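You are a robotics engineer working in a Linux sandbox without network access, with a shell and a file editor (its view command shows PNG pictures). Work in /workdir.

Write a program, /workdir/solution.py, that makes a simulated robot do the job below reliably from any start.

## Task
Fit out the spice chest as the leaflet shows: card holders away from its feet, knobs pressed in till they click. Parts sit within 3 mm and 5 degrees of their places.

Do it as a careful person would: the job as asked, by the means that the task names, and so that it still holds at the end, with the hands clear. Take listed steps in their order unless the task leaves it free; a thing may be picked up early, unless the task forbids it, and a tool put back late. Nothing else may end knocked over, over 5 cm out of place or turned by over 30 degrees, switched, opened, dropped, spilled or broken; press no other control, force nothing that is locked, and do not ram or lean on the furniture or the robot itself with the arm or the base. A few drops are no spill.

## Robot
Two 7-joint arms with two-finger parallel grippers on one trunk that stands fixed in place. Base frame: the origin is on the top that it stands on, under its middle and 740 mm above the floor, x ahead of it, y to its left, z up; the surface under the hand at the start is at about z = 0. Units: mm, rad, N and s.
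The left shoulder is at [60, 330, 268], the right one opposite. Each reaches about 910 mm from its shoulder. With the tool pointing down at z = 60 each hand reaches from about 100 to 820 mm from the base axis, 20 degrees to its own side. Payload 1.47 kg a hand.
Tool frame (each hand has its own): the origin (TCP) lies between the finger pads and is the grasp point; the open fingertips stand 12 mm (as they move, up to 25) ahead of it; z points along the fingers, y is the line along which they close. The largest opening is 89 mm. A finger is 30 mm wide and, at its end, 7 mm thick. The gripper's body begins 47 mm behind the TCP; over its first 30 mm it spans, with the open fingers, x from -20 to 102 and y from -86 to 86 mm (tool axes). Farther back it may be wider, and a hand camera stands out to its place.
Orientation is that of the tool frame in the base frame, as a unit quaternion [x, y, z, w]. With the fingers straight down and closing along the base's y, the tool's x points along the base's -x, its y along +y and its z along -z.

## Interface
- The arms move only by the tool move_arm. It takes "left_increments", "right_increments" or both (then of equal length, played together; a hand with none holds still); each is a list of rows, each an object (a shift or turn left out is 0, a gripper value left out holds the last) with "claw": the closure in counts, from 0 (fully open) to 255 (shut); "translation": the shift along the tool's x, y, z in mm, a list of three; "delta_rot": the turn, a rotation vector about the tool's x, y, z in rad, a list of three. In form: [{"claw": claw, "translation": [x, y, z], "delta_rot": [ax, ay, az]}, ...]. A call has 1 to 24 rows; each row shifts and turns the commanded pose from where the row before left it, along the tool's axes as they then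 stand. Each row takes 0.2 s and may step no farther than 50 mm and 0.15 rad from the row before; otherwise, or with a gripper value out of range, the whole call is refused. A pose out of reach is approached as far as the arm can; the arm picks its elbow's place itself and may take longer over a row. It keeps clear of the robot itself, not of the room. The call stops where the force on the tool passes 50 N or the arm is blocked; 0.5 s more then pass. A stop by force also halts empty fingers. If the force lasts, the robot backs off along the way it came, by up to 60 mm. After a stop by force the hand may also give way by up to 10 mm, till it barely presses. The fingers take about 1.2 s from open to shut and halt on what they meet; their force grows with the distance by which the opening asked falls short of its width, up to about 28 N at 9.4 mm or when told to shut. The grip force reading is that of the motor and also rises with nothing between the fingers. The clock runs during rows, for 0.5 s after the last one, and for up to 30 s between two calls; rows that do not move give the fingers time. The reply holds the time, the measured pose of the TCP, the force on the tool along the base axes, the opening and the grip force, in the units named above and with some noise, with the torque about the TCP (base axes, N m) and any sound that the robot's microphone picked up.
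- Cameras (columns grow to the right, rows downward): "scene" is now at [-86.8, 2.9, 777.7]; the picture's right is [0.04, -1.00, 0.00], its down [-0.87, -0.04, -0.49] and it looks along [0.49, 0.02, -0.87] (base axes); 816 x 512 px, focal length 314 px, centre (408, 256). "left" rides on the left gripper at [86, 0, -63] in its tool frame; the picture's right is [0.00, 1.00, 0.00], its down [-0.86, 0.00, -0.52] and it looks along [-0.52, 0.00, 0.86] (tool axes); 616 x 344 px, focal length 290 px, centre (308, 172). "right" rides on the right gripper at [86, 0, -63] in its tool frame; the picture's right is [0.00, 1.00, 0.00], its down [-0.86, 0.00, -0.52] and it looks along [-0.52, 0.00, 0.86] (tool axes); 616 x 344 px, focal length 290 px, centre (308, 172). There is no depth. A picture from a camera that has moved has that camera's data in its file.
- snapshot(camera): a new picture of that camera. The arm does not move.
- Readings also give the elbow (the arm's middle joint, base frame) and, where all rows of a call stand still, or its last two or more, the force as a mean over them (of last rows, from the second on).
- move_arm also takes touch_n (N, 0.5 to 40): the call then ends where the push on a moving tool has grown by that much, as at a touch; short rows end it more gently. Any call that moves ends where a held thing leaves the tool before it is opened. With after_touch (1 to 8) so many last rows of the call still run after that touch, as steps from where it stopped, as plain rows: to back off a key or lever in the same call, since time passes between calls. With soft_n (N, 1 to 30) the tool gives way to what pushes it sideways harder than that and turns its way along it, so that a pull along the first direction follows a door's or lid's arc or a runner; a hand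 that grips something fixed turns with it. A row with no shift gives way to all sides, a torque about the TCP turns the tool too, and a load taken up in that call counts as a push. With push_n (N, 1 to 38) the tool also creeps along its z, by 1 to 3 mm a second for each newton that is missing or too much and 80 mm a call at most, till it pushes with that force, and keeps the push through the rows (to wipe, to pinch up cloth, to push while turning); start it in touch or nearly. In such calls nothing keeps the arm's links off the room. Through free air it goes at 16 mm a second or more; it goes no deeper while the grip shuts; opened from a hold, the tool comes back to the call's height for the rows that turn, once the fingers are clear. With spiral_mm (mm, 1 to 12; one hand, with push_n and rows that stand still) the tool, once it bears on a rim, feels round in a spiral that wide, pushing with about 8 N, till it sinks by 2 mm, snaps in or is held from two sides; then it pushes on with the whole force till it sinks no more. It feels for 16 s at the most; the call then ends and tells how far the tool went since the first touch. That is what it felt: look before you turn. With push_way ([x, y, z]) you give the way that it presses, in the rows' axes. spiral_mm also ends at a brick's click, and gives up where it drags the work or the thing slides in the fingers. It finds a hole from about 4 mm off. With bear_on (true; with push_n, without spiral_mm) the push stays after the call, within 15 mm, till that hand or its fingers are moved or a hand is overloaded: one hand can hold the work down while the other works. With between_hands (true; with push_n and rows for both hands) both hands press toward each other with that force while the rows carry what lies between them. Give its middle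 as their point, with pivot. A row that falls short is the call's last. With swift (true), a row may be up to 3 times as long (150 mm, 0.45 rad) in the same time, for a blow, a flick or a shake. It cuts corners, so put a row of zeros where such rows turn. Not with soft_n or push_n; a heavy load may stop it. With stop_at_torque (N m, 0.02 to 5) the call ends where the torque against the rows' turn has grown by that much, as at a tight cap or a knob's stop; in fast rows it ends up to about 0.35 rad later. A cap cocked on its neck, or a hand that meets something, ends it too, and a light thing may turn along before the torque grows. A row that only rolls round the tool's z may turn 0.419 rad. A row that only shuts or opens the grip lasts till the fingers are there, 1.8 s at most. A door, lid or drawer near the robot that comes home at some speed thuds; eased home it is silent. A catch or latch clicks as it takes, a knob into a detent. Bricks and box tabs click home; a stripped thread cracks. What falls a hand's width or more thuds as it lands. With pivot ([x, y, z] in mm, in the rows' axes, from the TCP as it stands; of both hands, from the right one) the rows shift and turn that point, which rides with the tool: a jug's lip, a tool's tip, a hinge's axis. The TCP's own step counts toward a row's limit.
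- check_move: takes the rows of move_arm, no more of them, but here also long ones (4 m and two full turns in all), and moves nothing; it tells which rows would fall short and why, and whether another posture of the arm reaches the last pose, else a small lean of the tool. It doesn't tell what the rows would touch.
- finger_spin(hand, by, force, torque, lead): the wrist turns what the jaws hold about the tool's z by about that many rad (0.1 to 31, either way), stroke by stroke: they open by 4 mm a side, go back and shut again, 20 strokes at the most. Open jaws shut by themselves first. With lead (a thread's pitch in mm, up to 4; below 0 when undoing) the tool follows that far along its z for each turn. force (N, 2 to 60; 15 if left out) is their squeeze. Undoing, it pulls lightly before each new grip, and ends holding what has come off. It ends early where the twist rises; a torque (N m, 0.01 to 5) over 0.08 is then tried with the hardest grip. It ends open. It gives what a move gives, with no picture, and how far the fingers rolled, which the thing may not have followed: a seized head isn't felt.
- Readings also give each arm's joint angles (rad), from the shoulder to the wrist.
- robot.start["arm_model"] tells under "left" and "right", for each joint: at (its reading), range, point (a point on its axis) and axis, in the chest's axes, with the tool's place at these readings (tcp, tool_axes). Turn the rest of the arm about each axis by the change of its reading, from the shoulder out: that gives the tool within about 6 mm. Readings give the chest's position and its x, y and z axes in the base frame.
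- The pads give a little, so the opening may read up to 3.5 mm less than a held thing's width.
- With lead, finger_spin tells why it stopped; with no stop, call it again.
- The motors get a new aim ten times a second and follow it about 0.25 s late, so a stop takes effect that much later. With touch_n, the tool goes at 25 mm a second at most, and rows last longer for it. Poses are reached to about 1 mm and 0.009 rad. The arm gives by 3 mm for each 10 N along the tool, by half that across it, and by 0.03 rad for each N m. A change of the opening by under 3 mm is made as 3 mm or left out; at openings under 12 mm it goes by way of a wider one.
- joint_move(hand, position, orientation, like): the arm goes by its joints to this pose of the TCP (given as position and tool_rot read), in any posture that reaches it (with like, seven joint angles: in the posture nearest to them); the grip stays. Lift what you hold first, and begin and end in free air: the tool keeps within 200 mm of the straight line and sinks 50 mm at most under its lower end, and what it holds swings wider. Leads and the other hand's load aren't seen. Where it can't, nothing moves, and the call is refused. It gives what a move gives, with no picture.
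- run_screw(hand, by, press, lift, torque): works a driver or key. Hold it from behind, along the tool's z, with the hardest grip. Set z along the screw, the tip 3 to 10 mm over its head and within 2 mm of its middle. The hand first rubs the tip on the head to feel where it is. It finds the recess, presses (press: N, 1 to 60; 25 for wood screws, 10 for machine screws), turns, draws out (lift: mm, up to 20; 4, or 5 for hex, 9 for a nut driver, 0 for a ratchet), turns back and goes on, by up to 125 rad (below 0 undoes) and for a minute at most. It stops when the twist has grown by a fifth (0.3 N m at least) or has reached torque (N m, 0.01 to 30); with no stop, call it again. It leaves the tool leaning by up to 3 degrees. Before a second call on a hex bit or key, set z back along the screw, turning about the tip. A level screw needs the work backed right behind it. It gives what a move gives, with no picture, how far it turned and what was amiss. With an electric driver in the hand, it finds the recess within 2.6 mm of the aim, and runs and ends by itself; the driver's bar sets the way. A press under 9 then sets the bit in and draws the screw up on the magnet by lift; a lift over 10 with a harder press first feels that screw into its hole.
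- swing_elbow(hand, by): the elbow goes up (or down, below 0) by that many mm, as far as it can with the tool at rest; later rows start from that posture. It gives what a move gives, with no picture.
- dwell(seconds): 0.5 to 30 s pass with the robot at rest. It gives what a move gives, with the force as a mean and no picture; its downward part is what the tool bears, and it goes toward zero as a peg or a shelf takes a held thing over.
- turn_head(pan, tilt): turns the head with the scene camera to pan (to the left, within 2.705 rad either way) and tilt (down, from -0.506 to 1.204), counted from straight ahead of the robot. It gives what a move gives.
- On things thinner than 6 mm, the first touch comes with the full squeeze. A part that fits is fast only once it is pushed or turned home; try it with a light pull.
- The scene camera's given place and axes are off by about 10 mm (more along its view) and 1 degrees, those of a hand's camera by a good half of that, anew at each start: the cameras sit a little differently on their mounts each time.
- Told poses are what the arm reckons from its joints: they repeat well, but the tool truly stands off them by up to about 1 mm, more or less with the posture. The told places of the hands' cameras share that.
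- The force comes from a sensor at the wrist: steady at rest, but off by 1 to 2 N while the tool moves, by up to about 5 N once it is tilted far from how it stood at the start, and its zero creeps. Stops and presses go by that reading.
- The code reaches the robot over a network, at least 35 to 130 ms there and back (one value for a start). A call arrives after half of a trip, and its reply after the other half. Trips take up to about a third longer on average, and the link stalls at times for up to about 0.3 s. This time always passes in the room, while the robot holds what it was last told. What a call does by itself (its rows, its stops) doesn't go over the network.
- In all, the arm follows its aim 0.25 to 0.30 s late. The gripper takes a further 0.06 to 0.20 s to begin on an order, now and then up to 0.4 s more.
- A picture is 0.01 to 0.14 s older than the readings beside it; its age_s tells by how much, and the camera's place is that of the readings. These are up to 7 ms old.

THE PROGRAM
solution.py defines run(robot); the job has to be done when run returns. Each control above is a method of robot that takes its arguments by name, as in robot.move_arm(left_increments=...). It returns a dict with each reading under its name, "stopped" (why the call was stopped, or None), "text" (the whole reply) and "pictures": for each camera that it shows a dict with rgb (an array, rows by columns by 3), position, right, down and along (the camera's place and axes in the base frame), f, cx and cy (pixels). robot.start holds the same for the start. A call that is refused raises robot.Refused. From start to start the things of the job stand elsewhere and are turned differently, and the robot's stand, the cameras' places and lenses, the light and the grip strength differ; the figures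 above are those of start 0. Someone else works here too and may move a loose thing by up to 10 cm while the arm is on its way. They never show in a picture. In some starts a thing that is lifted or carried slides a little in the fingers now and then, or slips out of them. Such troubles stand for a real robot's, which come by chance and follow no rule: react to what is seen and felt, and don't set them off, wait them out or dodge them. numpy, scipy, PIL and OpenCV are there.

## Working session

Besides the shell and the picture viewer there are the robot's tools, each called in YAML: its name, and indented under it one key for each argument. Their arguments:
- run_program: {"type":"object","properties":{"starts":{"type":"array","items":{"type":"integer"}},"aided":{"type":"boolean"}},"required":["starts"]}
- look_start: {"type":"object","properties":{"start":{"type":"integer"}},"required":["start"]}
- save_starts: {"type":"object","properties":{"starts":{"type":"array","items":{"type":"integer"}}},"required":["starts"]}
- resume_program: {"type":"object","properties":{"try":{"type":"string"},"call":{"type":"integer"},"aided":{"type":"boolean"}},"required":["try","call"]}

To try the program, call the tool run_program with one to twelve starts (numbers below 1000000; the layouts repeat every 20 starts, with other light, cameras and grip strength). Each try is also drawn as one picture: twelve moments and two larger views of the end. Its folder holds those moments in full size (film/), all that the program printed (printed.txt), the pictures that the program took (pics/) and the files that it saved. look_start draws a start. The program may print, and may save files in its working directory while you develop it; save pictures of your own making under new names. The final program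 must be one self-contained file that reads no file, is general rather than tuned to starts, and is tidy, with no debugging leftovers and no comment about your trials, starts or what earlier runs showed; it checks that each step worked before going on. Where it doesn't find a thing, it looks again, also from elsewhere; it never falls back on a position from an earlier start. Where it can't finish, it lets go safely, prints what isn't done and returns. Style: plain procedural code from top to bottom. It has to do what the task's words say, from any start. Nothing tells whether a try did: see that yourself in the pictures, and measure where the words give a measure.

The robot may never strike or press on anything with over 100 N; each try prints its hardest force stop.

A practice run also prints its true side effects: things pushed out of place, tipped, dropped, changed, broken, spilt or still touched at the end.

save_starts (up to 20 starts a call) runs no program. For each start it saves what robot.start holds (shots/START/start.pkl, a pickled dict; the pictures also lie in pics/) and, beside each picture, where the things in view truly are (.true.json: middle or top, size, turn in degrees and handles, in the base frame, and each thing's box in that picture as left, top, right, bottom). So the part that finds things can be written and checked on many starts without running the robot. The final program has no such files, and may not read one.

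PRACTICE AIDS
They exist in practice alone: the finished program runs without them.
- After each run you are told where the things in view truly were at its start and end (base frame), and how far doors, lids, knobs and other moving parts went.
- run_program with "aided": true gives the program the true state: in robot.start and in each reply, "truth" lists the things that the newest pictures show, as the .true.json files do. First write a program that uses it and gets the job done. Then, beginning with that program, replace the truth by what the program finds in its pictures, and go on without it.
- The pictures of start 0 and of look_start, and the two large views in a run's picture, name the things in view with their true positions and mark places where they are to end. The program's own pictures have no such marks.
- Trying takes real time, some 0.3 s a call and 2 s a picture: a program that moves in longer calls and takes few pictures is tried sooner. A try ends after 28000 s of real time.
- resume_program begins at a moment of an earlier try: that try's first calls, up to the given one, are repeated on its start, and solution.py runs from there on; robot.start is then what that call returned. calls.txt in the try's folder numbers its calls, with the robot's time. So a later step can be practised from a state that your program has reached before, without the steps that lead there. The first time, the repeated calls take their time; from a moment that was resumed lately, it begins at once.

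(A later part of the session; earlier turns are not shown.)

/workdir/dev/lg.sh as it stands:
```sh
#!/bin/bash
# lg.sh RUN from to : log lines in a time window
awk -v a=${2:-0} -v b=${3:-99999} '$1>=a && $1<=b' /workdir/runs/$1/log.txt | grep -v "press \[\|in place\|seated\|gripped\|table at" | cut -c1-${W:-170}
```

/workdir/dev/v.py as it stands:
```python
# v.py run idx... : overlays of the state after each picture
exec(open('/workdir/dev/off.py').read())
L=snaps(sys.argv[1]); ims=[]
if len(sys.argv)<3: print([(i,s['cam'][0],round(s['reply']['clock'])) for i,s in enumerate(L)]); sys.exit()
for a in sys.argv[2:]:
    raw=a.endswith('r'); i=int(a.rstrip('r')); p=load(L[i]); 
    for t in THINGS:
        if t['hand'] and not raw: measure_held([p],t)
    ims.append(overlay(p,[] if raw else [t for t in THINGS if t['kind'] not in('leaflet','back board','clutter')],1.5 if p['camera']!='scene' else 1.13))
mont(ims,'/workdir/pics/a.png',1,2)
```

run_program:
  starts: [106,110,103,114,102,117,119,113,111,116,107,115]

```text
start 106: the program ran to its end; ended at 1472 s after 907 calls; force stops 0; side effects: none; picture: runs/031_start106/film.png
truly, at the start (base frame, mm): long divider middle [345.0, 565.0, 43.0], turned -90.0 degrees; short divider middle [280.0, 565.0, 43.0], turned -90.0 degrees; deep drawer middle [289.0, 107.0, 37.0], turned -88.0 degrees; deep drawer middle [92.0, 107.0, 37.0], turned -68.0 degrees; deep drawer middle [144.0, -179.0, 37.0], turned -131.0 degrees; shallow drawer middle [388.0, 357.0, 37.0], turned 94.0 degrees; shallow drawer middle [218.0, 25.0, 37.0], turned -73.0 degrees; shallow drawer middle [420.0, -162.0, 37.0], turned -132.0 degrees; turned knob middle [416.0, -17.0, 25.0], turned -74.0 degrees; turned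 knob middle [113.0, 200.0, 8.0], turned 115.0 degrees; turned knob middle [386.0, 106.0, 8.0], turned 148.0 degrees; turned knob middle [436.0, -81.0, 8.0], turned -67.0 degrees; turned knob middle [505.0, 52.0, 8.0], turned -22.0 degrees; turned knob middle [355.0, 168.0, 8.0], turned 64.0 degrees; leaflet middle [537.0, 357.0, 133.0], turned -91.0 degrees; spice chest middle [238.0, 300.0, 42.0], turned -90.0 degrees
truly, at the end (base frame, mm): long divider middle [247.0, 300.0, 42.0], turned 90.0 degrees; short divider middle [240.0, 330.0, 42.0], turned 0.0 degrees; short divider middle [240.0, 270.0, 42.0], turned 0.0 degrees; deep drawer middle [214.0, 301.0, 42.0], turned -90.0 degrees; deep drawer middle [214.0, 241.0, 42.0], turned -90.0 degrees; deep drawer middle [214.0, 360.0, 42.0], turned -90.0 degrees; shallow drawer middle [273.0, 361.0, 42.0], turned -90.0 degrees; shallow drawer middle [274.0, 240.0, 42.0], turned -90.0 degrees; shallow drawer middle [274.0, 300.0, 42.0], turned -90.0 degrees; turned knob middle [210.0, 360.0, 86.0], turned -133.0 degrees; turned knob middle [210.0, 301.0, 86.0], turned -45.0 degrees; turned knob middle [270.0, 240.0, 86.0], turned -44.0 degrees; turned knob middle [210.0, 241.0, 86.0], turned -45.0 degrees; turned knob middle [269.0, 361.0, 86.0], turned -14.0 degrees; turned knob middle [270.0, 300.0, 86.0], turned -75.0 degrees
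Trying again: the long divider slipped out of the fingers.
Trying again: the knob has slid too far in the fingers.
The chest is fitted out.

start 110: the program ran to its end; ended at 1752 s after 874 calls; force stops 0; side effects: none; picture: runs/031_start110/film.png
truly, at the start (base frame, mm): long divider middle [135.0, 145.0, 43.0], turned 0.0 degrees; short divider middle [135.0, 15.0, 43.0], turned 0.0 degrees; short divider middle [135.0, 80.0, 43.0], turned 0.0 degrees; deep drawer middle [497.0, -134.0, 37.0], turned 77.0 degrees; deep drawer middle [689.0, -83.0, 37.0], turned -22.0 degrees; deep drawer middle [791.0, -50.0, 37.0], turned -18.0 degrees; shallow drawer middle [765.0, 320.0, 37.0], turned 17.0 degrees; shallow drawer middle [725.0, 102.0, 37.0], turned -107.0 degrees; shallow drawer middle [815.0, 96.0, 37.0], turned -87.0 degrees; turned knob middle [668.0, 113.0, 8.0], turned 142.0 degrees; turned knob middle [672.0, 256.0, 8.0], turned 57.0 degrees; turned knob middle [356.0, 153.0, 8.0], turned 175.0 degrees; turned knob middle [614.0, 5.0, 8.0], turned 18.0 degrees; turned knob middle [589.0, 155.0, 8.0], turned 104.0 degrees; leaflet middle [360.0, 316.0, 133.0], turned 0.0 degrees; spice chest middle [400.0, 38.0, 42.0], turned 0.0 degrees
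truly, at the end (base frame, mm): long divider middle [400.0, 48.0, 42.0], turned 0.0 degrees; short divider middle [370.0, 40.0, 42.0], turned 90.0 degrees; short divider middle [430.0, 40.0, 42.0], turned 90.0 degrees; deep drawer middle [340.0, 14.0, 42.0], turned 0.0 degrees; deep drawer middle [400.0, 14.0, 42.0], turned 0.0 degrees; deep drawer middle [460.0, 14.0, 42.0], turned 0.0 degrees; shallow drawer middle [400.0, 75.0, 42.0], turned 0.0 degrees; shallow drawer middle [341.0, 74.0, 42.0], turned 0.0 degrees; shallow drawer middle [460.0, 74.0, 42.0], turned 0.0 degrees; turned knob middle [400.0, 10.0, 86.0], turned 165.0 degrees; turned knob middle [460.0, 70.0, 86.0], turned -75.0 degrees; turned knob middle [400.0, 71.0, 86.0], turned -165.0 degrees; turned knob middle [460.0, 10.0, 86.0], turned -105.0 degrees; turned knob middle [340.0, 10.0, 86.0], turned -165.0 degrees; turned knob middle [341.0, 70.0, 86.0], turned -164.0 degrees
Trying again: no way to handle the knob where it lies.
The chest is fitted out.

start 103: the program ran to its end; ended at 1386 s after 793 calls; force stops 0; side effects: none; picture: runs/031_start103/film.png
truly, at the start (base frame, mm): long divider middle [135.0, 145.0, 43.0], turned 0.0 degrees; short divider middle [135.0, 15.0, 43.0], turned 0.0 degrees; short divider middle [135.0, 80.0, 43.0], turned 0.0 degrees; deep drawer middle [623.0, 25.0, 37.0], turned 72.0 degrees; deep drawer middle [725.0, 10.0, 37.0], turned -173.0 degrees; deep drawer middle [878.0, 169.0, 37.0], turned 72.0 degrees; shallow drawer middle [299.0, 157.0, 37.0], turned -4.0 degrees; shallow drawer middle [791.0, 218.0, 37.0], turned -94.0 degrees; shallow drawer middle [710.0, 90.0, 37.0], turned -4.0 degrees; turned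 knob middle [609.0, -76.0, 8.0], turned -45.0 degrees; turned knob middle [769.0, 279.0, 8.0], turned -19.0 degrees; turned knob middle [857.0, 58.0, 8.0], turned 54.0 degrees; turned knob middle [579.0, 122.0, 8.0], turned 62.0 degrees; turned knob middle [708.0, -50.0, 8.0], turned 36.0 degrees; turned knob middle [638.0, -40.0, 8.0], turned 173.0 degrees; leaflet middle [352.0, 333.0, 133.0], turned -1.0 degrees
truly, at the end (base frame, mm): long divider middle [399.0, 48.0, 42.0], turned 0.0 degrees; short divider middle [369.0, 40.0, 42.0], turned 90.0 degrees; short divider middle [429.0, 40.0, 42.0], turned 90.0 degrees; deep drawer middle [339.0, 14.0, 42.0], turned 0.0 degrees; deep drawer middle [459.0, 14.0, 42.0], turned 0.0 degrees; deep drawer middle [399.0, 14.0, 42.0], turned 0.0 degrees; shallow drawer middle [339.0, 74.0, 42.0], turned 0.0 degrees; shallow drawer middle [459.0, 73.0, 42.0], turned 0.0 degrees; shallow drawer middle [400.0, 74.0, 42.0], turned 0.0 degrees; turned knob middle [339.0, 70.0, 86.0], turned -136.0 degrees; turned knob middle [459.0, 10.0, 86.0], turned -135.0 degrees; turned knob middle [459.0, 69.0, 86.0], turned -107.0 degrees; turned knob middle [399.0, 10.0, 86.0], turned -166.0 degrees; turned knob middle [400.0, 70.0, 86.0], turned -165.0 degrees; turned knob middle [339.0, 10.0, 86.0], turned -166.0 degrees
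Trying again: the fingers did not get hold of the knob.
The chest is fitted out.

start 114: the program ran to its end; ended at 1264 s after 734 calls; force stops 0; side effects: none; picture: runs/031_start114/film.png
truly, at the start (base frame, mm): long divider middle [714.0, 297.0, 43.0], turned -135.0 degrees; short divider middle [622.0, 389.0, 43.0], turned -135.0 degrees; short divider middle [668.0, 343.0, 43.0], turned -135.0 degrees; deep drawer middle [305.0, 55.0, 37.0], turned -132.0 degrees; deep drawer middle [240.0, 142.0, 37.0], turned 150.0 degrees; deep drawer middle [209.0, -102.0, 37.0], turned 148.0 degrees; shallow drawer middle [424.0, -19.0, 37.0], turned -115.0 degrees; shallow drawer middle [415.0, -283.0, 37.0], turned 25.0 degrees; shallow drawer middle [298.0, -60.0, 37.0], turned 75.0 degrees; turned knob middle [254.0, -9.0, 8.0], turned -177.0 degrees; turned knob middle [210.0, 19.0, 8.0], turned 125.0 degrees; turned knob middle [496.0, 73.0, 8.0], turned -27.0 degrees; turned knob middle [340.0, -202.0, 8.0], turned -92.0 degrees; turned knob middle [346.0, -254.0, 8.0], turned 27.0 degrees; turned knob middle [276.0, -147.0, 8.0], turned 30.0 degrees; spice chest middle [451.0, 185.0, 42.0], turned -135.0 degrees
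truly, at the end (base frame, mm): long divider middle [458.0, 178.0, 42.0], turned -135.0 degrees; short divider middle [474.0, 205.0, 42.0], turned -45.0 degrees; short divider middle [432.0, 163.0, 42.0], turned -45.0 degrees; deep drawer middle [392.0, 160.0, 42.0], turned -135.0 degrees; deep drawer middle [476.0, 244.0, 42.0], turned -135.0 degrees; deep drawer middle [434.0, 202.0, 42.0], turned -135.0 degrees; shallow drawer middle [520.0, 202.0, 42.0], turned -135.0 degrees; shallow drawer middle [434.0, 118.0, 42.0], turned -135.0 degrees; shallow drawer middle [477.0, 160.0, 42.0], turned -135.0 degrees; turned knob middle [431.0, 205.0, 86.0], turned 179.0 degrees; turned knob middle [474.0, 163.0, 86.0], turned 60.0 degrees; turned knob middle [431.0, 121.0, 86.0], turned 118.0 degrees; turned knob middle [473.0, 247.0, 86.0], turned 30.0 degrees; turned knob middle [517.0, 205.0, 86.0], turned 150.0 degrees; turned knob middle [389.0, 162.0, 86.0], turned 56.0 degrees
The chest is fitted out.

start 102: the program ran to its end; ended at 1767 s after 1004 calls; force stops 0; side effects: none; picture: runs/031_start102/film.png
truly, at the start (base frame, mm): long divider middle [135.0, 145.0, 43.0], turned 0.0 degrees; short divider middle [135.0, 15.0, 43.0], turned 0.0 degrees; short divider middle [135.0, 80.0, 43.0], turned 0.0 degrees; deep drawer middle [526.0, -139.0, 37.0], turned -158.0 degrees; deep drawer middle [599.0, -30.0, 37.0], turned 88.0 degrees; deep drawer middle [847.0, 216.0, 37.0], turned -87.0 degrees; shallow drawer middle [683.0, 316.0, 37.0], turned 11.0 degrees; shallow drawer middle [785.0, -86.0, 37.0], turned -4.0 degrees; shallow drawer middle [760.0, 16.0, 37.0], turned 133.0 degrees; turned knob middle [390.0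, 167.0, 8.0], turned -86.0 degrees; turned knob middle [561.0, 186.0, 8.0], turned 169.0 degrees; turned knob middle [762.0, 163.0, 8.0], turned 18.0 degrees; turned knob middle [291.0, 198.0, 8.0], turned 153.0 degrees; turned knob middle [677.0, 126.0, 8.0], turned 66.0 degrees; turned knob middle [842.0, 124.0, 8.0], turned 84.0 degrees; leaflet middle [394.0, 341.0, 133.0], turned 2.0 degrees
truly, at the end (base frame, mm): long divider middle [400.0, 48.0, 42.0], turned 0.0 degrees; short divider middle [370.0, 40.0, 42.0], turned 90.0 degrees; short divider middle [431.0, 40.0, 42.0], turned 90.0 degrees; deep drawer middle [400.0, 13.0, 42.0], turned 0.0 degrees; deep drawer middle [340.0, 14.0, 42.0], turned 0.0 degrees; deep drawer middle [460.0, 14.0, 42.0], turned 0.0 degrees; shallow drawer middle [401.0, 74.0, 42.0], turned 0.0 degrees; shallow drawer middle [461.0, 73.0, 42.0], turned 0.0 degrees; shallow drawer middle [341.0, 74.0, 42.0], turned 0.0 degrees; turned knob middle [460.0, 10.0, 86.0], turned -105.0 degrees; turned knob middle [340.0, 10.0, 86.0], turned -166.0 degrees; turned knob middle [449.0, 58.0, 88.0], turned 7.0 degrees; turned knob middle [400.0, 9.0, 86.0], turned -165.0 degrees; turned knob middle [341.0, 70.0, 86.0], turned -165.0 degrees; turned knob middle [401.0, 70.0, 86.0], turned -164.0 degrees
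Trying again: the shallow drawer slipped out of the fingers.
Trying again: the knob slipped out of the fingers.
Trying again: the knob is not in its place.
Trying again: the knob is not in its place.
Trying again: the knob is not in its place.
Trying again: the knob is not in its place.
Trying again: the knob is not in its place.
Trying again: the knob is not in its place.
Trying again: the knob is not in its place.
Trying again: the knob is not in its place.
Trying again: the knob is not in its place.
Trying again: the knob is not in its place.
Trying again: the knob is not in its place.
Trying again: the knob is not in its place.
Stopped, because no knob could be brought into its place. Not fitted: knob.

start 117: the program ran to its end; ended at 1439 s after 830 calls; force stops 0; side effects: none; picture: runs/031_start117/film.png
truly, at the start (base frame, mm): long divider middle [135.0, 145.0, 43.0], turned 0.0 degrees; short divider middle [135.0, 15.0, 43.0], turned 0.0 degrees; short divider middle [135.0, 80.0, 43.0], turned 0.0 degrees; deep drawer middle [606.0, -143.0, 37.0], turned -78.0 degrees; deep drawer middle [623.0, -36.0, 37.0], turned 10.0 degrees; deep drawer middle [823.0, 234.0, 37.0], turned 137.0 degrees; shallow drawer middle [592.0, 110.0, 37.0], turned -99.0 degrees; shallow drawer middle [664.0, 367.0, 37.0], turned 158.0 degrees; shallow drawer middle [675.0, 102.0, 37.0], turned -150.0 degrees; turned knob middle [641.0, 292.0, 8.0], turned -17.0 degrees; turned knob middle [798.0, 90.0, 8.0], turned -44.0 degrees; turned knob middle [692.0, -47.0, 8.0], turned 57.0 degrees; turned knob middle [742.0, 105.0, 8.0], turned 99.0 degrees; turned knob middle [770.0, 16.0, 8.0], turned 3.0 degrees; turned knob middle [517.0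, 152.0, 8.0], turned 16.0 degrees; leaflet middle [373.0, 336.0, 133.0], turned 8.0 degrees
truly, at the end (base frame, mm): long divider middle [400.0, 48.0, 42.0], turned 0.0 degrees; short divider middle [370.0, 40.0, 42.0], turned 90.0 degrees; short divider middle [430.0, 40.0, 42.0], turned 90.0 degrees; deep drawer middle [460.0, 14.0, 42.0], turned 0.0 degrees; deep drawer middle [340.0, 14.0, 42.0], turned 0.0 degrees; deep drawer middle [400.0, 14.0, 42.0], turned 0.0 degrees; shallow drawer middle [340.0, 74.0, 42.0], turned 0.0 degrees; shallow drawer middle [460.0, 74.0, 42.0], turned 0.0 degrees; shallow drawer middle [400.0, 74.0, 42.0], turned 0.0 degrees; turned knob middle [460.0, 70.0, 86.0], turned 76.0 degrees; turned knob middle [460.0, 10.0, 86.0], turned -76.0 degrees; turned knob middle [340.0, 10.0, 86.0], turned 166.0 degrees; turned knob middle [340.0, 70.0, 86.0], turned -134.0 degrees; turned knob middle [400.0, 70.0, 86.0], turned -134.0 degrees; turned knob middle [400.0, 10.0, 86.0], turned 165.0 degrees
Trying again: the shallow drawer slipped out of the fingers.
Trying again: the knob slipped out of the fingers.
The chest is fitted out.

start 119: the program ran to its end; ended at 1727 s after 991 calls; force stops 0; side effects: none; picture: runs/031_start119/film.png
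truly, at the start (base frame, mm): long divider middle [714.0, 297.0, 43.0], turned -135.0 degrees; short divider middle [622.0, 389.0, 43.0], turned -135.0 degrees; short divider middle [668.0, 343.0, 43.0], turned -135.0 degrees; deep drawer middle [180.0, 249.0, 37.0], turned 164.0 degrees; deep drawer middle [196.0, 3.0, 37.0], turned -59.0 degrees; deep drawer middle [95.0, -138.0, 37.0], turned -32.0 degrees; shallow drawer middle [618.0, 162.0, 37.0], turned 58.0 degrees; shallow drawer middle [402.0, 12.0, 37.0], turned -121.0 degrees; shallow drawer middle [247.0, -100.0, 37.0], turned 160.0 degrees; turned knob middle [298.0, 43.0, 8.0], turned 65.0 degrees; turned knob middle [287.0, -227.0, 8.0], turned -166.0 degrees; turned knob middle [379.0, -239.0, 8.0], turned 11.0 degrees; turned knob middle [282.0, 182.0, 8.0], turned 149.0 degrees; turned knob middle [337.0, -50.0, 8.0], turned -65.0 degrees; turned knob middle [313.0, -196.0, 8.0], turned -97.0 degrees; spice chest middle [451.0, 185.0, 42.0], turned -135.0 degrees
truly, at the end (base frame, mm): long divider middle [459.0, 178.0, 42.0], turned -135.0 degrees; short divider middle [474.0, 205.0, 42.0], turned -45.0 degrees; short divider middle [431.0, 163.0, 42.0], turned -45.0 degrees; deep drawer middle [392.0, 160.0, 42.0], turned -135.0 degrees; deep drawer middle [435.0, 203.0, 42.0], turned -135.0 degrees; deep drawer middle [477.0, 244.0, 42.0], turned -135.0 degrees; shallow drawer middle [520.0, 202.0, 42.0], turned -135.0 degrees; shallow drawer middle [477.0, 160.0, 42.0], turned -135.0 degrees; shallow drawer middle [434.0, 118.0, 42.0], turned -135.0 degrees; turned knob middle [517.0, 205.0, 86.0], turned -30.0 degrees; turned knob middle [474.0, 247.0, 86.0], turned -179.0 degrees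; turned knob middle [474.0, 163.0, 86.0], turned 119.0 degrees; turned knob middle [390.0, 163.0, 86.0], turned 119.0 degrees; turned knob middle [432.0, 205.0, 86.0], turned 59.0 degrees; turned knob middle [431.0, 121.0, 86.0], turned 94.0 degrees
Trying again: the deep drawer slipped out of the fingers.
Trying again: the deep drawer slipped out of the fingers.
Trying again: the deep drawer slipped out of the fingers.
Trying again: the deep drawer slipped out of the fingers.
Trying again: the shallow drawer is no longer where it was.
Trying again: the knob slipped out of the fingers.
The chest is fitted out.

start 113: the program ran to its end; ended at 1144 s after 684 calls; force stops 0; side effects: none; picture: runs/031_start113/film.png
truly, at the start (base frame, mm): long divider middle [714.0, 297.0, 43.0], turned -135.0 degrees; short divider middle [622.0, 389.0, 43.0], turned -135.0 degrees; short divider middle [668.0, 343.0, 43.0], turned -135.0 degrees; deep drawer middle [301.0, 79.0, 37.0], turned -131.0 degrees; deep drawer middle [247.0, 18.0, 37.0], turned -136.0 degrees; deep drawer middle [120.0, 7.0, 37.0], turned -127.0 degrees; shallow drawer middle [236.0, 207.0, 37.0], turned -46.0 degrees; shallow drawer middle [302.0, -52.0, 37.0], turned -135.0 degrees; shallow drawer middle [374.0, -275.0, 37.0], turned -54.0 degrees; turned knob middle [213.0, -140.0, 8.0], turned -40.0 degrees; turned knob middle [465.0, -173.0, 8.0], turned -108.0 degrees; turned knob middle [417.0, -31.0, 8.0], turned -144.0 degrees; turned knob middle [344.0, -20.0, 8.0], turned -39.0 degrees; turned knob middle [277.0, -103.0, 8.0], turned -45.0 degrees; turned knob middle [366.0, 43.0, 8.0], turned -49.0 degrees; spice chest middle [451.0, 185.0, 42.0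], turned -135.0 degrees
truly, at the end (base frame, mm): long divider middle [458.0, 178.0, 42.0], turned -135.0 degrees; short divider middle [474.0, 205.0, 42.0], turned -45.0 degrees; short divider middle [431.0, 163.0, 42.0], turned -45.0 degrees; deep drawer middle [434.0, 203.0, 42.0], turned -135.0 degrees; deep drawer middle [477.0, 245.0, 42.0], turned -135.0 degrees; deep drawer middle [392.0, 160.0, 42.0], turned -135.0 degrees; shallow drawer middle [434.0, 118.0, 42.0], turned -135.0 degrees; shallow drawer middle [476.0, 160.0, 42.0], turned -135.0 degrees; shallow drawer middle [519.0, 202.0, 42.0], turned -135.0 degrees; turned knob middle [431.0, 205.0, 86.0], turned 60.0 degrees; turned knob middle [432.0, 121.0, 86.0], turned 147.0 degrees; turned knob middle [516.0, 205.0, 86.0], turned -176.0 degrees; turned knob middle [389.0, 163.0, 86.0], turned 92.0 degrees; turned knob middle [474.0, 248.0, 86.0], turned 63.0 degrees; turned knob middle [473.0, 163.0, 86.0], turned 28.0 degrees
Trying again: the deep drawer is no longer where it was.
The chest is fitted out.

start 111: the program ran to its end; ended at 1273 s after 737 calls; force stops 0; side effects: none; picture: runs/031_start111/film.png
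truly, at the start (base frame, mm): long divider middle [135.0, 145.0, 43.0], turned 0.0 degrees; short divider middle [135.0, 15.0, 43.0], turned 0.0 degrees; short divider middle [135.0, 80.0, 43.0], turned 0.0 degrees; deep drawer middle [395.0, -166.0, 37.0], turned 109.0 degrees; deep drawer middle [768.0, 364.0, 37.0], turned 162.0 degrees; deep drawer middle [747.0, -57.0, 37.0], turned 14.0 degrees; shallow drawer middle [558.0, -100.0, 37.0], turned 19.0 degrees; shallow drawer middle [839.0, 116.0, 37.0], turned -56.0 degrees; shallow drawer middle [568.0, -17.0, 37.0], turned 55.0 degrees; turned knob middle [410.0, -76.0, 8.0], turned -160.0 degrees; turned knob middle [551.0, 104.0, 8.0], turned -154.0 degrees; turned knob middle [583.0, 191.0, 8.0], turned 41.0 degrees; turned knob middle [811.0, 210.0, 8.0], turned -45.0 degrees; turned knob middle [683.0, 285.0, 8.0], turned 122.0 degrees; turned knob middle [398.0, 186.0, 8.0], turned 174.0 degrees; leaflet middle [366.0, 333.0, 133.0], turned 3.0 degrees
truly, at the end (base frame, mm): long divider middle [401.0, 48.0, 42.0], turned 0.0 degrees; short divider middle [371.0, 40.0, 42.0], turned 90.0 degrees; short divider middle [431.0, 40.0, 42.0], turned 90.0 degrees; deep drawer middle [341.0, 14.0, 42.0], turned 0.0 degrees; deep drawer middle [401.0, 14.0, 42.0], turned 0.0 degrees; deep drawer middle [460.0, 14.0, 42.0], turned 0.0 degrees; shallow drawer middle [341.0, 74.0, 42.0], turned 0.0 degrees; shallow drawer middle [401.0, 74.0, 42.0], turned 0.0 degrees; shallow drawer middle [461.0, 74.0, 42.0], turned 0.0 degrees; turned knob middle [460.0, 10.0, 86.0], turned -165.0 degrees; turned knob middle [461.0, 70.0, 86.0], turned -103.0 degrees; turned knob middle [401.0, 70.0, 86.0], turned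 -164.0 degrees; turned knob middle [341.0, 70.0, 86.0], turned -135.0 degrees; turned knob middle [341.0, 10.0, 86.0], turned -134.0 degrees; turned knob middle [401.0, 10.0, 86.0], turned 165.0 degrees
The chest is fitted out.

start 116: the program ran to its end; ended at 1318 s after 799 calls; force stops 0; side effects: none; picture: runs/031_start116/film.png
truly, at the start (base frame, mm): long divider middle [135.0, 145.0, 43.0], turned 0.0 degrees; short divider middle [135.0, 15.0, 43.0], turned 0.0 degrees; short divider middle [135.0, 80.0, 43.0], turned 0.0 degrees; deep drawer middle [533.0, -157.0, 37.0], turned 61.0 degrees; deep drawer middle [841.0, 229.0, 37.0], turned 105.0 degrees; deep drawer middle [680.0, -72.0, 37.0], turned 161.0 degrees; shallow drawer middle [538.0, 169.0, 37.0], turned -12.0 degrees; shallow drawer middle [650.0, 59.0, 37.0], turned -163.0 degrees; shallow drawer middle [563.0, 34.0, 37.0], turned 16.0 degrees; turned knob middle [644.0, 279.0, 8.0], turned 136.0 degrees; turned knob middle [777.0, 20.0, 8.0], turned 117.0 degrees; turned knob middle [859.0, 104.0, 8.0], turned 61.0 degrees; turned knob middle [302.0, 180.0, 8.0], turned 55.0 degrees; turned knob middle [437.0, 153.0, 8.0], turned -4.0 degrees; turned knob middle [580.0, 99.0, 8.0], turned 89.0 degrees; leaflet middle [363.0, 328.0, 133.0], turned -2.0 degrees
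truly, at the end (base frame, mm): long divider middle [401.0, 48.0, 42.0], turned 0.0 degrees; short divider middle [371.0, 40.0, 42.0], turned 90.0 degrees; short divider middle [431.0, 40.0, 42.0], turned 90.0 degrees; deep drawer middle [401.0, 14.0, 42.0], turned 0.0 degrees; deep drawer middle [341.0, 14.0, 42.0], turned 0.0 degrees; deep drawer middle [461.0, 14.0, 42.0], turned 0.0 degrees; shallow drawer middle [341.0, 74.0, 42.0], turned 0.0 degrees; shallow drawer middle [400.0, 74.0, 42.0], turned 0.0 degrees; shallow drawer middle [461.0, 74.0, 42.0], turned 0.0 degrees; turned knob middle [461.0, 10.0, 86.0], turned -165.0 degrees; turned knob middle [341.0, 70.0, 86.0], turned -163.0 degrees; turned knob middle [341.0, 10.0, 86.0], turned 165.0 degrees; turned knob middle [401.0, 10.0, 86.0], turned -166.0 degrees; turned knob middle [461.0, 70.0, 86.0], turned -164.0 degrees; turned knob middle [400.0, 70.0, 86.0], turned -136.0 degrees
The chest is fitted out.

start 107: the program ran to its end; ended at 1335 s after 790 calls; force stops 0; side effects: none; picture: runs/031_start107/film.png
truly, at the start (base frame, mm): long divider middle [135.0, 145.0, 43.0], turned 0.0 degrees; short divider middle [135.0, 15.0, 43.0], turned 0.0 degrees; short divider middle [135.0, 80.0, 43.0], turned 0.0 degrees; deep drawer middle [586.0, 8.0, 37.0], turned 25.0 degrees; deep drawer middle [568.0, -146.0, 37.0], turned -157.0 degrees; deep drawer middle [832.0, -85.0, 37.0], turned -62.0 degrees; shallow drawer middle [677.0, 332.0, 37.0], turned 7.0 degrees; shallow drawer middle [565.0, 110.0, 37.0], turned 105.0 degrees; shallow drawer middle [716.0, 8.0, 37.0], turned -33.0 degrees; turned knob middle [514.0, -74.0, 8.0], turned -71.0 degrees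; turned knob middle [811.0, 203.0, 8.0], turned -140.0 degrees; turned knob middle [763.0, 246.0, 8.0], turned 78.0 degrees; turned knob middle [649.0, 105.0, 8.0], turned -65.0 degrees; turned knob middle [826.0, 159.0, 8.0], turned 103.0 degrees; turned knob middle [538.0, 187.0, 8.0], turned 175.0 degrees; leaflet middle [360.0, 326.0, 133.0], turned -2.0 degrees
truly, at the end (base frame, mm): long divider middle [400.0, 48.0, 42.0], turned 0.0 degrees; short divider middle [369.0, 40.0, 42.0], turned 90.0 degrees; short divider middle [429.0, 40.0, 42.0], turned 90.0 degrees; deep drawer middle [460.0, 14.0, 42.0], turned 0.0 degrees; deep drawer middle [339.0, 14.0, 42.0], turned 0.0 degrees; deep drawer middle [399.0, 14.0, 42.0], turned 0.0 degrees; shallow drawer middle [460.0, 74.0, 42.0], turned 0.0 degrees; shallow drawer middle [400.0, 74.0, 42.0], turned 0.0 degrees; shallow drawer middle [339.0, 74.0, 42.0], turned 0.0 degrees; turned knob middle [400.0, 70.0, 86.0], turned -164.0 degrees; turned knob middle [339.0, 70.0, 86.0], turned -135.0 degrees; turned knob middle [460.0, 10.0, 86.0], turned -106.0 degrees; turned knob middle [399.0, 10.0, 86.0], turned 165.0 degrees; turned knob middle [460.0, 70.0, 86.0], turned -135.0 degrees; turned knob middle [339.0, 10.0, 86.0], turned -164.0 degrees
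The chest is fitted out.

start 115: the program ran to its end; ended at 1156 s after 735 calls; force stops 0; side effects: none; picture: runs/031_start115/film.png
truly, at the start (base frame, mm): long divider middle [714.0, 297.0, 43.0], turned -135.0 degrees; short divider middle [622.0, 389.0, 43.0], turned -135.0 degrees; short divider middle [668.0, 343.0, 43.0], turned -135.0 degrees; deep drawer middle [322.0, 77.0, 37.0], turned -141.0 degrees; deep drawer middle [264.0, -43.0, 37.0], turned 33.0 degrees; deep drawer middle [154.0, 215.0, 37.0], turned -96.0 degrees; shallow drawer middle [358.0, 9.0, 37.0], turned -139.0 degrees; shallow drawer middle [509.0, -149.0, 37.0], turned 70.0 degrees; shallow drawer middle [326.0, -258.0, 37.0], turned -145.0 degrees; turned knob middle [441.0, 21.0, 8.0], turned -64.0 degrees; turned knob middle [161.0, -160.0, 8.0], turned -69.0 degrees; turned knob middle [221.0, -99.0, 8.0], turned 28.0 degrees; turned knob middle [218.0, -172.0, 8.0], turned -73.0 degrees; turned knob middle [307.0, -186.0, 8.0], turned -87.0 degrees; turned knob middle [462.0, -21.0, 8.0], turned -56.0 degrees; spice chest middle [451.0, 185.0, 42.0], turned -135.0 degrees
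truly, at the end (base frame, mm): long divider middle [458.0, 179.0, 42.0], turned -135.0 degrees; short divider middle [474.0, 205.0, 42.0], turned -45.0 degrees; short divider middle [431.0, 163.0, 42.0], turned -45.0 degrees; deep drawer middle [476.0, 245.0, 42.0], turned -135.0 degrees; deep drawer middle [434.0, 202.0, 42.0], turned -135.0 degrees; deep drawer middle [392.0, 160.0, 42.0], turned -135.0 degrees; shallow drawer middle [434.0, 117.0, 42.0], turned -135.0 degrees; shallow drawer middle [519.0, 202.0, 42.0], turned -135.0 degrees; shallow drawer middle [477.0, 161.0, 42.0], turned -135.0 degrees; turned knob middle [474.0, 163.0, 86.0], turned 118.0 degrees; turned knob middle [431.0, 205.0, 86.0], turned 150.0 degrees; turned knob middle [517.0, 205.0, 86.0], turned 30.0 degrees; turned knob middle [474.0, 248.0, 86.0], turned 30.0 degrees; turned knob middle [389.0, 163.0, 86.0], turned 31.0 degrees; turned knob middle [432.0, 120.0, 86.0], turned 123.0 degrees
Trying again: the deep drawer slipped out of the fingers.
Trying again: the deep drawer is no longer where it was.
The chest is fitted out.
```

```bash
cd /workdir; grep -n "TROUBLE" runs/031_start102/log.txt | head -4; T=$(grep "knob slipped" runs/031_start102/log.txt | awk '{print int($1)}' | head -1); dev/lg.sh 031_start102 $((T-30)) $((T+70)); python3 dev/v.py 031_start102 | tr ')' '\n' | tail -32 | tr '\n' ' '
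```

```text
142: 652.6 TROUBLE the shallow drawer slipped out of the fingers
309:1452.8 TROUBLE the knob slipped out of the fingers
343:1595.7 TROUBLE the knob is not in its place
357:1631.0 TROUBLE the knob is not in its place
1426.9 inspect knob -> knob 0.83 [768.34 158.89   6.85] [-0.97  0.    0.24] 150
1426.9 PLAN knob left False 7.54 [768.34 158.89   6.85] [-0.97  0.    0.24] -> [ 388.24 -206.79    6.85] [-0.97  0.    0.24] lean 15 width 26.58
1439.9    before grip knob 0.53 0.26 [-0.15  0.19  0.03] 0.12
1452.8    STOP: stopped (left hand): the held thing left the tool; the commanded pose is now the measured one
1452.8    HEARD thud
1452.8 TROUBLE the knob slipped out of the fingers
1461.5    gone knob 0.00 1.00 [746.77 155.28  24.85]
1461.5    part? knob 0.90 [ 637.5 -237.5   10. ] [ 650.65 -241.8     6.85] [-0.97  0.    0.24]
1461.5    changes []
1475.9 inspect knob -> knob 0.85 [ 630.71 -238.2     6.85] [-0.97 -0.    0.24] 0
1475.9 PLAN knob right False 4.63 [ 630.71 -238.2     6.85] [-0.97 -0.    0.24] -> [ 388.24 -206.79    6.85] [-0.97  0.    0.24] lean 0 width 19.00
1482.8    before grip knob 0.79 1.00 [-1.5   0.41 -0.12] 6.49
1501.4    put down at -0.01
1511.1    gone knob 0.51 1.00 [ 388.24 -206.79    6.85]
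1511.1    part? knob 0.89 [ 397.5 -200.    10. ] [ 407.86 -203.86    6.85] [-0.97  0.    0.24]
, (115, 'r', 1476 , (116, 'r', 1483 , (117, 's', 1511 , (118, 'r', 1525 , (119, 'r', 1536 , (120, 'r', 1552 , (121, 'l', 1568 , (122, 'l', 1588 , (123, 'l', 1599 , (124, 'l', 1603 , (125, 'l', 1624 , (126, 'l', 1633 , (127, 'l', 1636 , (128, 'l', 1646 , (129, 'l', 1649 , (130, 'l', 1658 , (131, 'l', 1662 , (132, 'l', 1672 , (133, 'l', 1676 , (134, 'l', 1685 , (135, 'l', 1689 , (136, 'l', 1698 , (137, 'l', 1701 , (138, 'l', 1710 , (139, 'l', 1714 , (140, 'l', 1723 , (141, 'l', 1728 , (142, 'l', 1737 , (143, 'l', 1742 , (144, 'l', 1750 , (145, 'l', 1754 ] 
```

```bash
cd /workdir && grep "TROUBLE\|PLAN deep\|inspect deep\|STOP\|HEARD\|gripped\|held deep" runs/031_start119/log.txt | awk '$1>200 && $1<900' | cut -c1-190
```

```text
 248.6    gripped 5.90 [-0.14  0.27 -0.04]
 321.0 inspect deep drawer -> deep drawer 0.92 [  94.26 -138.06   74.  ] [ 0. -0.  1.] -31
 321.0 PLAN deep drawer right False 5.79 [  94.26 -138.06   74.  ] [ 0. -0.  1.] -> [ 500. -200.   74.] [0. 0. 1.] lean 30 width 53.00
 339.3    gripped 52.80 [ 0.38 -0.32 -0.86]
 343.5    held deep drawer 0.52 0.64 [ 0.69 -0.08  0.42] [-0.02  1.03 -0.04]
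 366.5 inspect deep drawer -> deep drawer 0.80 [ 500.34 -201.85   74.  ] [-0.  0.  1.] -1
 375.8 inspect deep drawer -> deep drawer 0.82 [ 500.34 -201.85   74.  ] [-0.  0.  1.] -1
 375.8 PLAN deep drawer left True 0.81 [ 500.34 -201.85   74.  ] [-0.  0.  1.] -> [476.82 244.96  80.  ] [ 0. -0.  1.] lean 0 width 53.00
 391.9    gripped 52.80 [-0.27  0.38  0.1 ]
 399.4    held deep drawer 0.63 0.85 [0.55 0.14 4.28] [-0.04  0.5   0.01]
 434.1 inspect deep drawer -> deep drawer 0.87 [195.39   3.35  74.  ] [ 0. -0.  1.] -60
 434.1 PLAN deep drawer left True 0.44 [195.39   3.35  74.  ] [ 0. -0.  1.] -> [434.35 202.57  80.  ] [ 0. -0.  1.] lean 0 width 53.00
 445.5    gripped 53.10 [-0.08  0.35  0.12]
 451.0    held deep drawer 0.61 0.84 [ 0.37  0.08 -0.68] [ 0.01  0.24 -0.06]
 501.5 PLAN deep drawer right False 4.94 [179.28 248.46  74.  ] [-0. -0.  1.] -> [250.  50.  74.] [0. 0. 1.] lean 15 width 61.00
 514.7    gripped 60.70 [-0.45 -0.17  0.5 ]
 517.9    STOP: stopped (right hand): the held thing left the tool; the commanded pose is now the measured one
 517.9    HEARD thud
 517.9 TROUBLE the deep drawer slipped out of the fingers
 530.9 inspect deep drawer -> shallow drawer 0.44 [185.55 287.58  74.  ] [-0.  0.  1.] 19
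 537.0 inspect deep drawer -> deep drawer 0.79 [165.92 335.86  30.5 ] [-0.  1. -0.] -162
 552.7 PLAN deep drawer left False 11.07 [165.92 335.86  30.5 ] [-0.  1. -0.] -> [268.5   82.04  30.5 ] [0. 1. 0.] lean 45 width 53.00
 571.6    gripped 53.10 [ 1.56 -0.68 -0.35]
 576.1    held deep drawer 0.86 0.94 [ 7.05  0.07 -7.07] [-0.09  1.46  0.14]
 595.6 inspect deep drawer -> shallow drawer 0.49 [250.93  38.78  74.  ] [-0. -0.  1.] -119
 604.6 inspect deep drawer -> deep drawer 0.81 [269.22  82.99  30.5 ] [ 0.  1. -0.] 150
 604.6 PLAN deep drawer left False 5.43 [269.22  82.99  30.5 ] [ 0.  1. -0.] -> [200. 100.  74.] [0. 0. 1.] lean 45 width 53.00
 632.0    gripped 52.80 [-0.16  0.42 -0.15]
 633.5    STOP: stopped in row 4 (left hand): the held thing left the tool; the commanded pose is now the measured one
 633.5 TROUBLE the deep drawer slipped out of the fingers
 646.5 inspect deep drawer -> shallow drawer 0.63 [284.48  87.01  74.  ] [0. 0. 1.] 40
 654.9 inspect deep drawer -> shallow drawer 0.67 [317.28 127.76  35.48] [-1.   -0.    0.04] 42
 673.0 inspect deep drawer -> deep drawer 0.74 [318.89 123.55  30.5 ] [-0.  1. -0.] 130
 691.8 PLAN deep drawer left False 5.89 [318.89 123.55  30.5 ] [-0.  1. -0.] -> [200. 100.  74.] [0. 0. 1.] lean 30 width 53.00
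 705.7    gripped 53.10 [-0.16  0.3  -0.03]
 710.8    held deep drawer 0.67 0.78 [-0.51  0.01  0.47] [-0.04  0.45  0.07]
 730.7 inspect deep drawer -> deep drawer 0.86 [199.76 100.96  74.  ] [ 0. -0.  1.] -150
 730.7 PLAN deep drawer right True 0.44 [199.76 100.96  74.  ] [ 0. -0.  1.] -> [391.89 160.19  80.  ] [ 0. -0.  1.] lean 0 width 53.00
 743.2    gripped 52.80 [-0.12 -0.07  0.31]
 744.8    STOP: stopped in row 4 (right hand): the held thing left the tool; the commanded pose is now the measured one
 744.8 TROUBLE the deep drawer slipped out of the fingers
 758.0 inspect deep drawer -> shallow drawer 0.55 [181.37 175.48  74.  ] [ 0. -0.  1.] -56
 765.8 inspect deep drawer -> deep drawer 0.83 [151.3 207.8  30.5] [-0.  1. -0.] -146
 778.7 PLAN deep drawer right False 10.08 [151.3 207.8  30.5] [-0.  1. -0.] -> [268.5   17.96  30.5 ] [0. 1. 0.] lean 15 width 53.00
 797.2    gripped 52.80 [-0.75 -0.41  0.95]
 804.2    held deep drawer 0.61 0.63 [-0.52  0.02  0.59] [-0.01 -0.44 -0.01]
 823.6 inspect deep drawer -> shallow drawer 0.46 [260.74  43.5   74.  ] [ 0. -0.  1.] 121
 832.9 inspect deep drawer -> deep drawer 0.72 [267.99  18.89  30.5 ] [ 0.  1. -0.] 30
 849.1 inspect deep drawer -> deep drawer 0.72 [267.92  18.77  30.5 ] [ 0.  1. -0.] 30
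 849.1 PLAN deep drawer right False 5.39 [267.92  18.77  30.5 ] [ 0.  1. -0.] -> [200. 100.  74.] [0. 0. 1.] lean 45 width 53.00
 881.2    gripped 53.10 [-1.65 -0.3   1.98]
 885.5    STOP: stopped (right hand): the held thing left the tool; the commanded pose is now the measured one
 885.5    HEARD thud
 885.5 TROUBLE the deep drawer slipped out of the fingers
 899.7 inspect deep drawer -> shallow drawer 0.55 [113.33 124.79  74.  ] [-0. -0.  1.] 71
```

```bash
cd /workdir && dev/lg.sh 031_start102 1511 1660; python3 dev/v.py 031_start102 120 121 122 123 124 125r
```

```text
1511.1    gone knob 0.51 1.00 [ 388.24 -206.79    6.85]
1511.1    part? knob 0.89 [ 397.5 -200.    10. ] [ 407.86 -203.86    6.85] [-0.97  0.    0.24]
1525.4 inspect knob -> knob 0.89 [ 399.67 -212.3     6.85] [-0.97  0.    0.24] 94
1525.4 PLAN knob right True 1.09 [ 399.67 -212.3     6.85] [-0.97  0.    0.24] -> [460.5   69.55  80.  ] [-0. -0.  1.] lean 38 width 19.00
1536.4    before grip knob 0.53 1.00 [ 2.08 -0.52 -0.05] 7.85
1552.2    chest 0.60 [ 0.3  -2.22  0.55] [-0.   -0.07 -0.04]
1552.2    held knob 0.49 0.49 [ 0.58 -0.2   1.37] [ 0.04  5.03 -0.03]
1552.2    room 6.37 short 2.50
1557.0    peck 0 at -0.82 [ 0.2 -0.3 -0.4] False
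1572.6    touch -2.08 True
1592.5    touch -2.58 False
1595.7 TROUBLE the knob is not in its place
1607.1    touch -2.48 True
1627.9    touch -4.28 False
1631.0 TROUBLE the knob is not in its place
1640.7    touch -4.18 False
1643.8 TROUBLE the knob is not in its place
1653.3    touch -4.08 False
1656.4 TROUBLE the knob is not in its place
1552.2    held knob 0.49 0.49 [ 0.58 -0.2   1.37] [ 0.04  5.03 -0.03]
```

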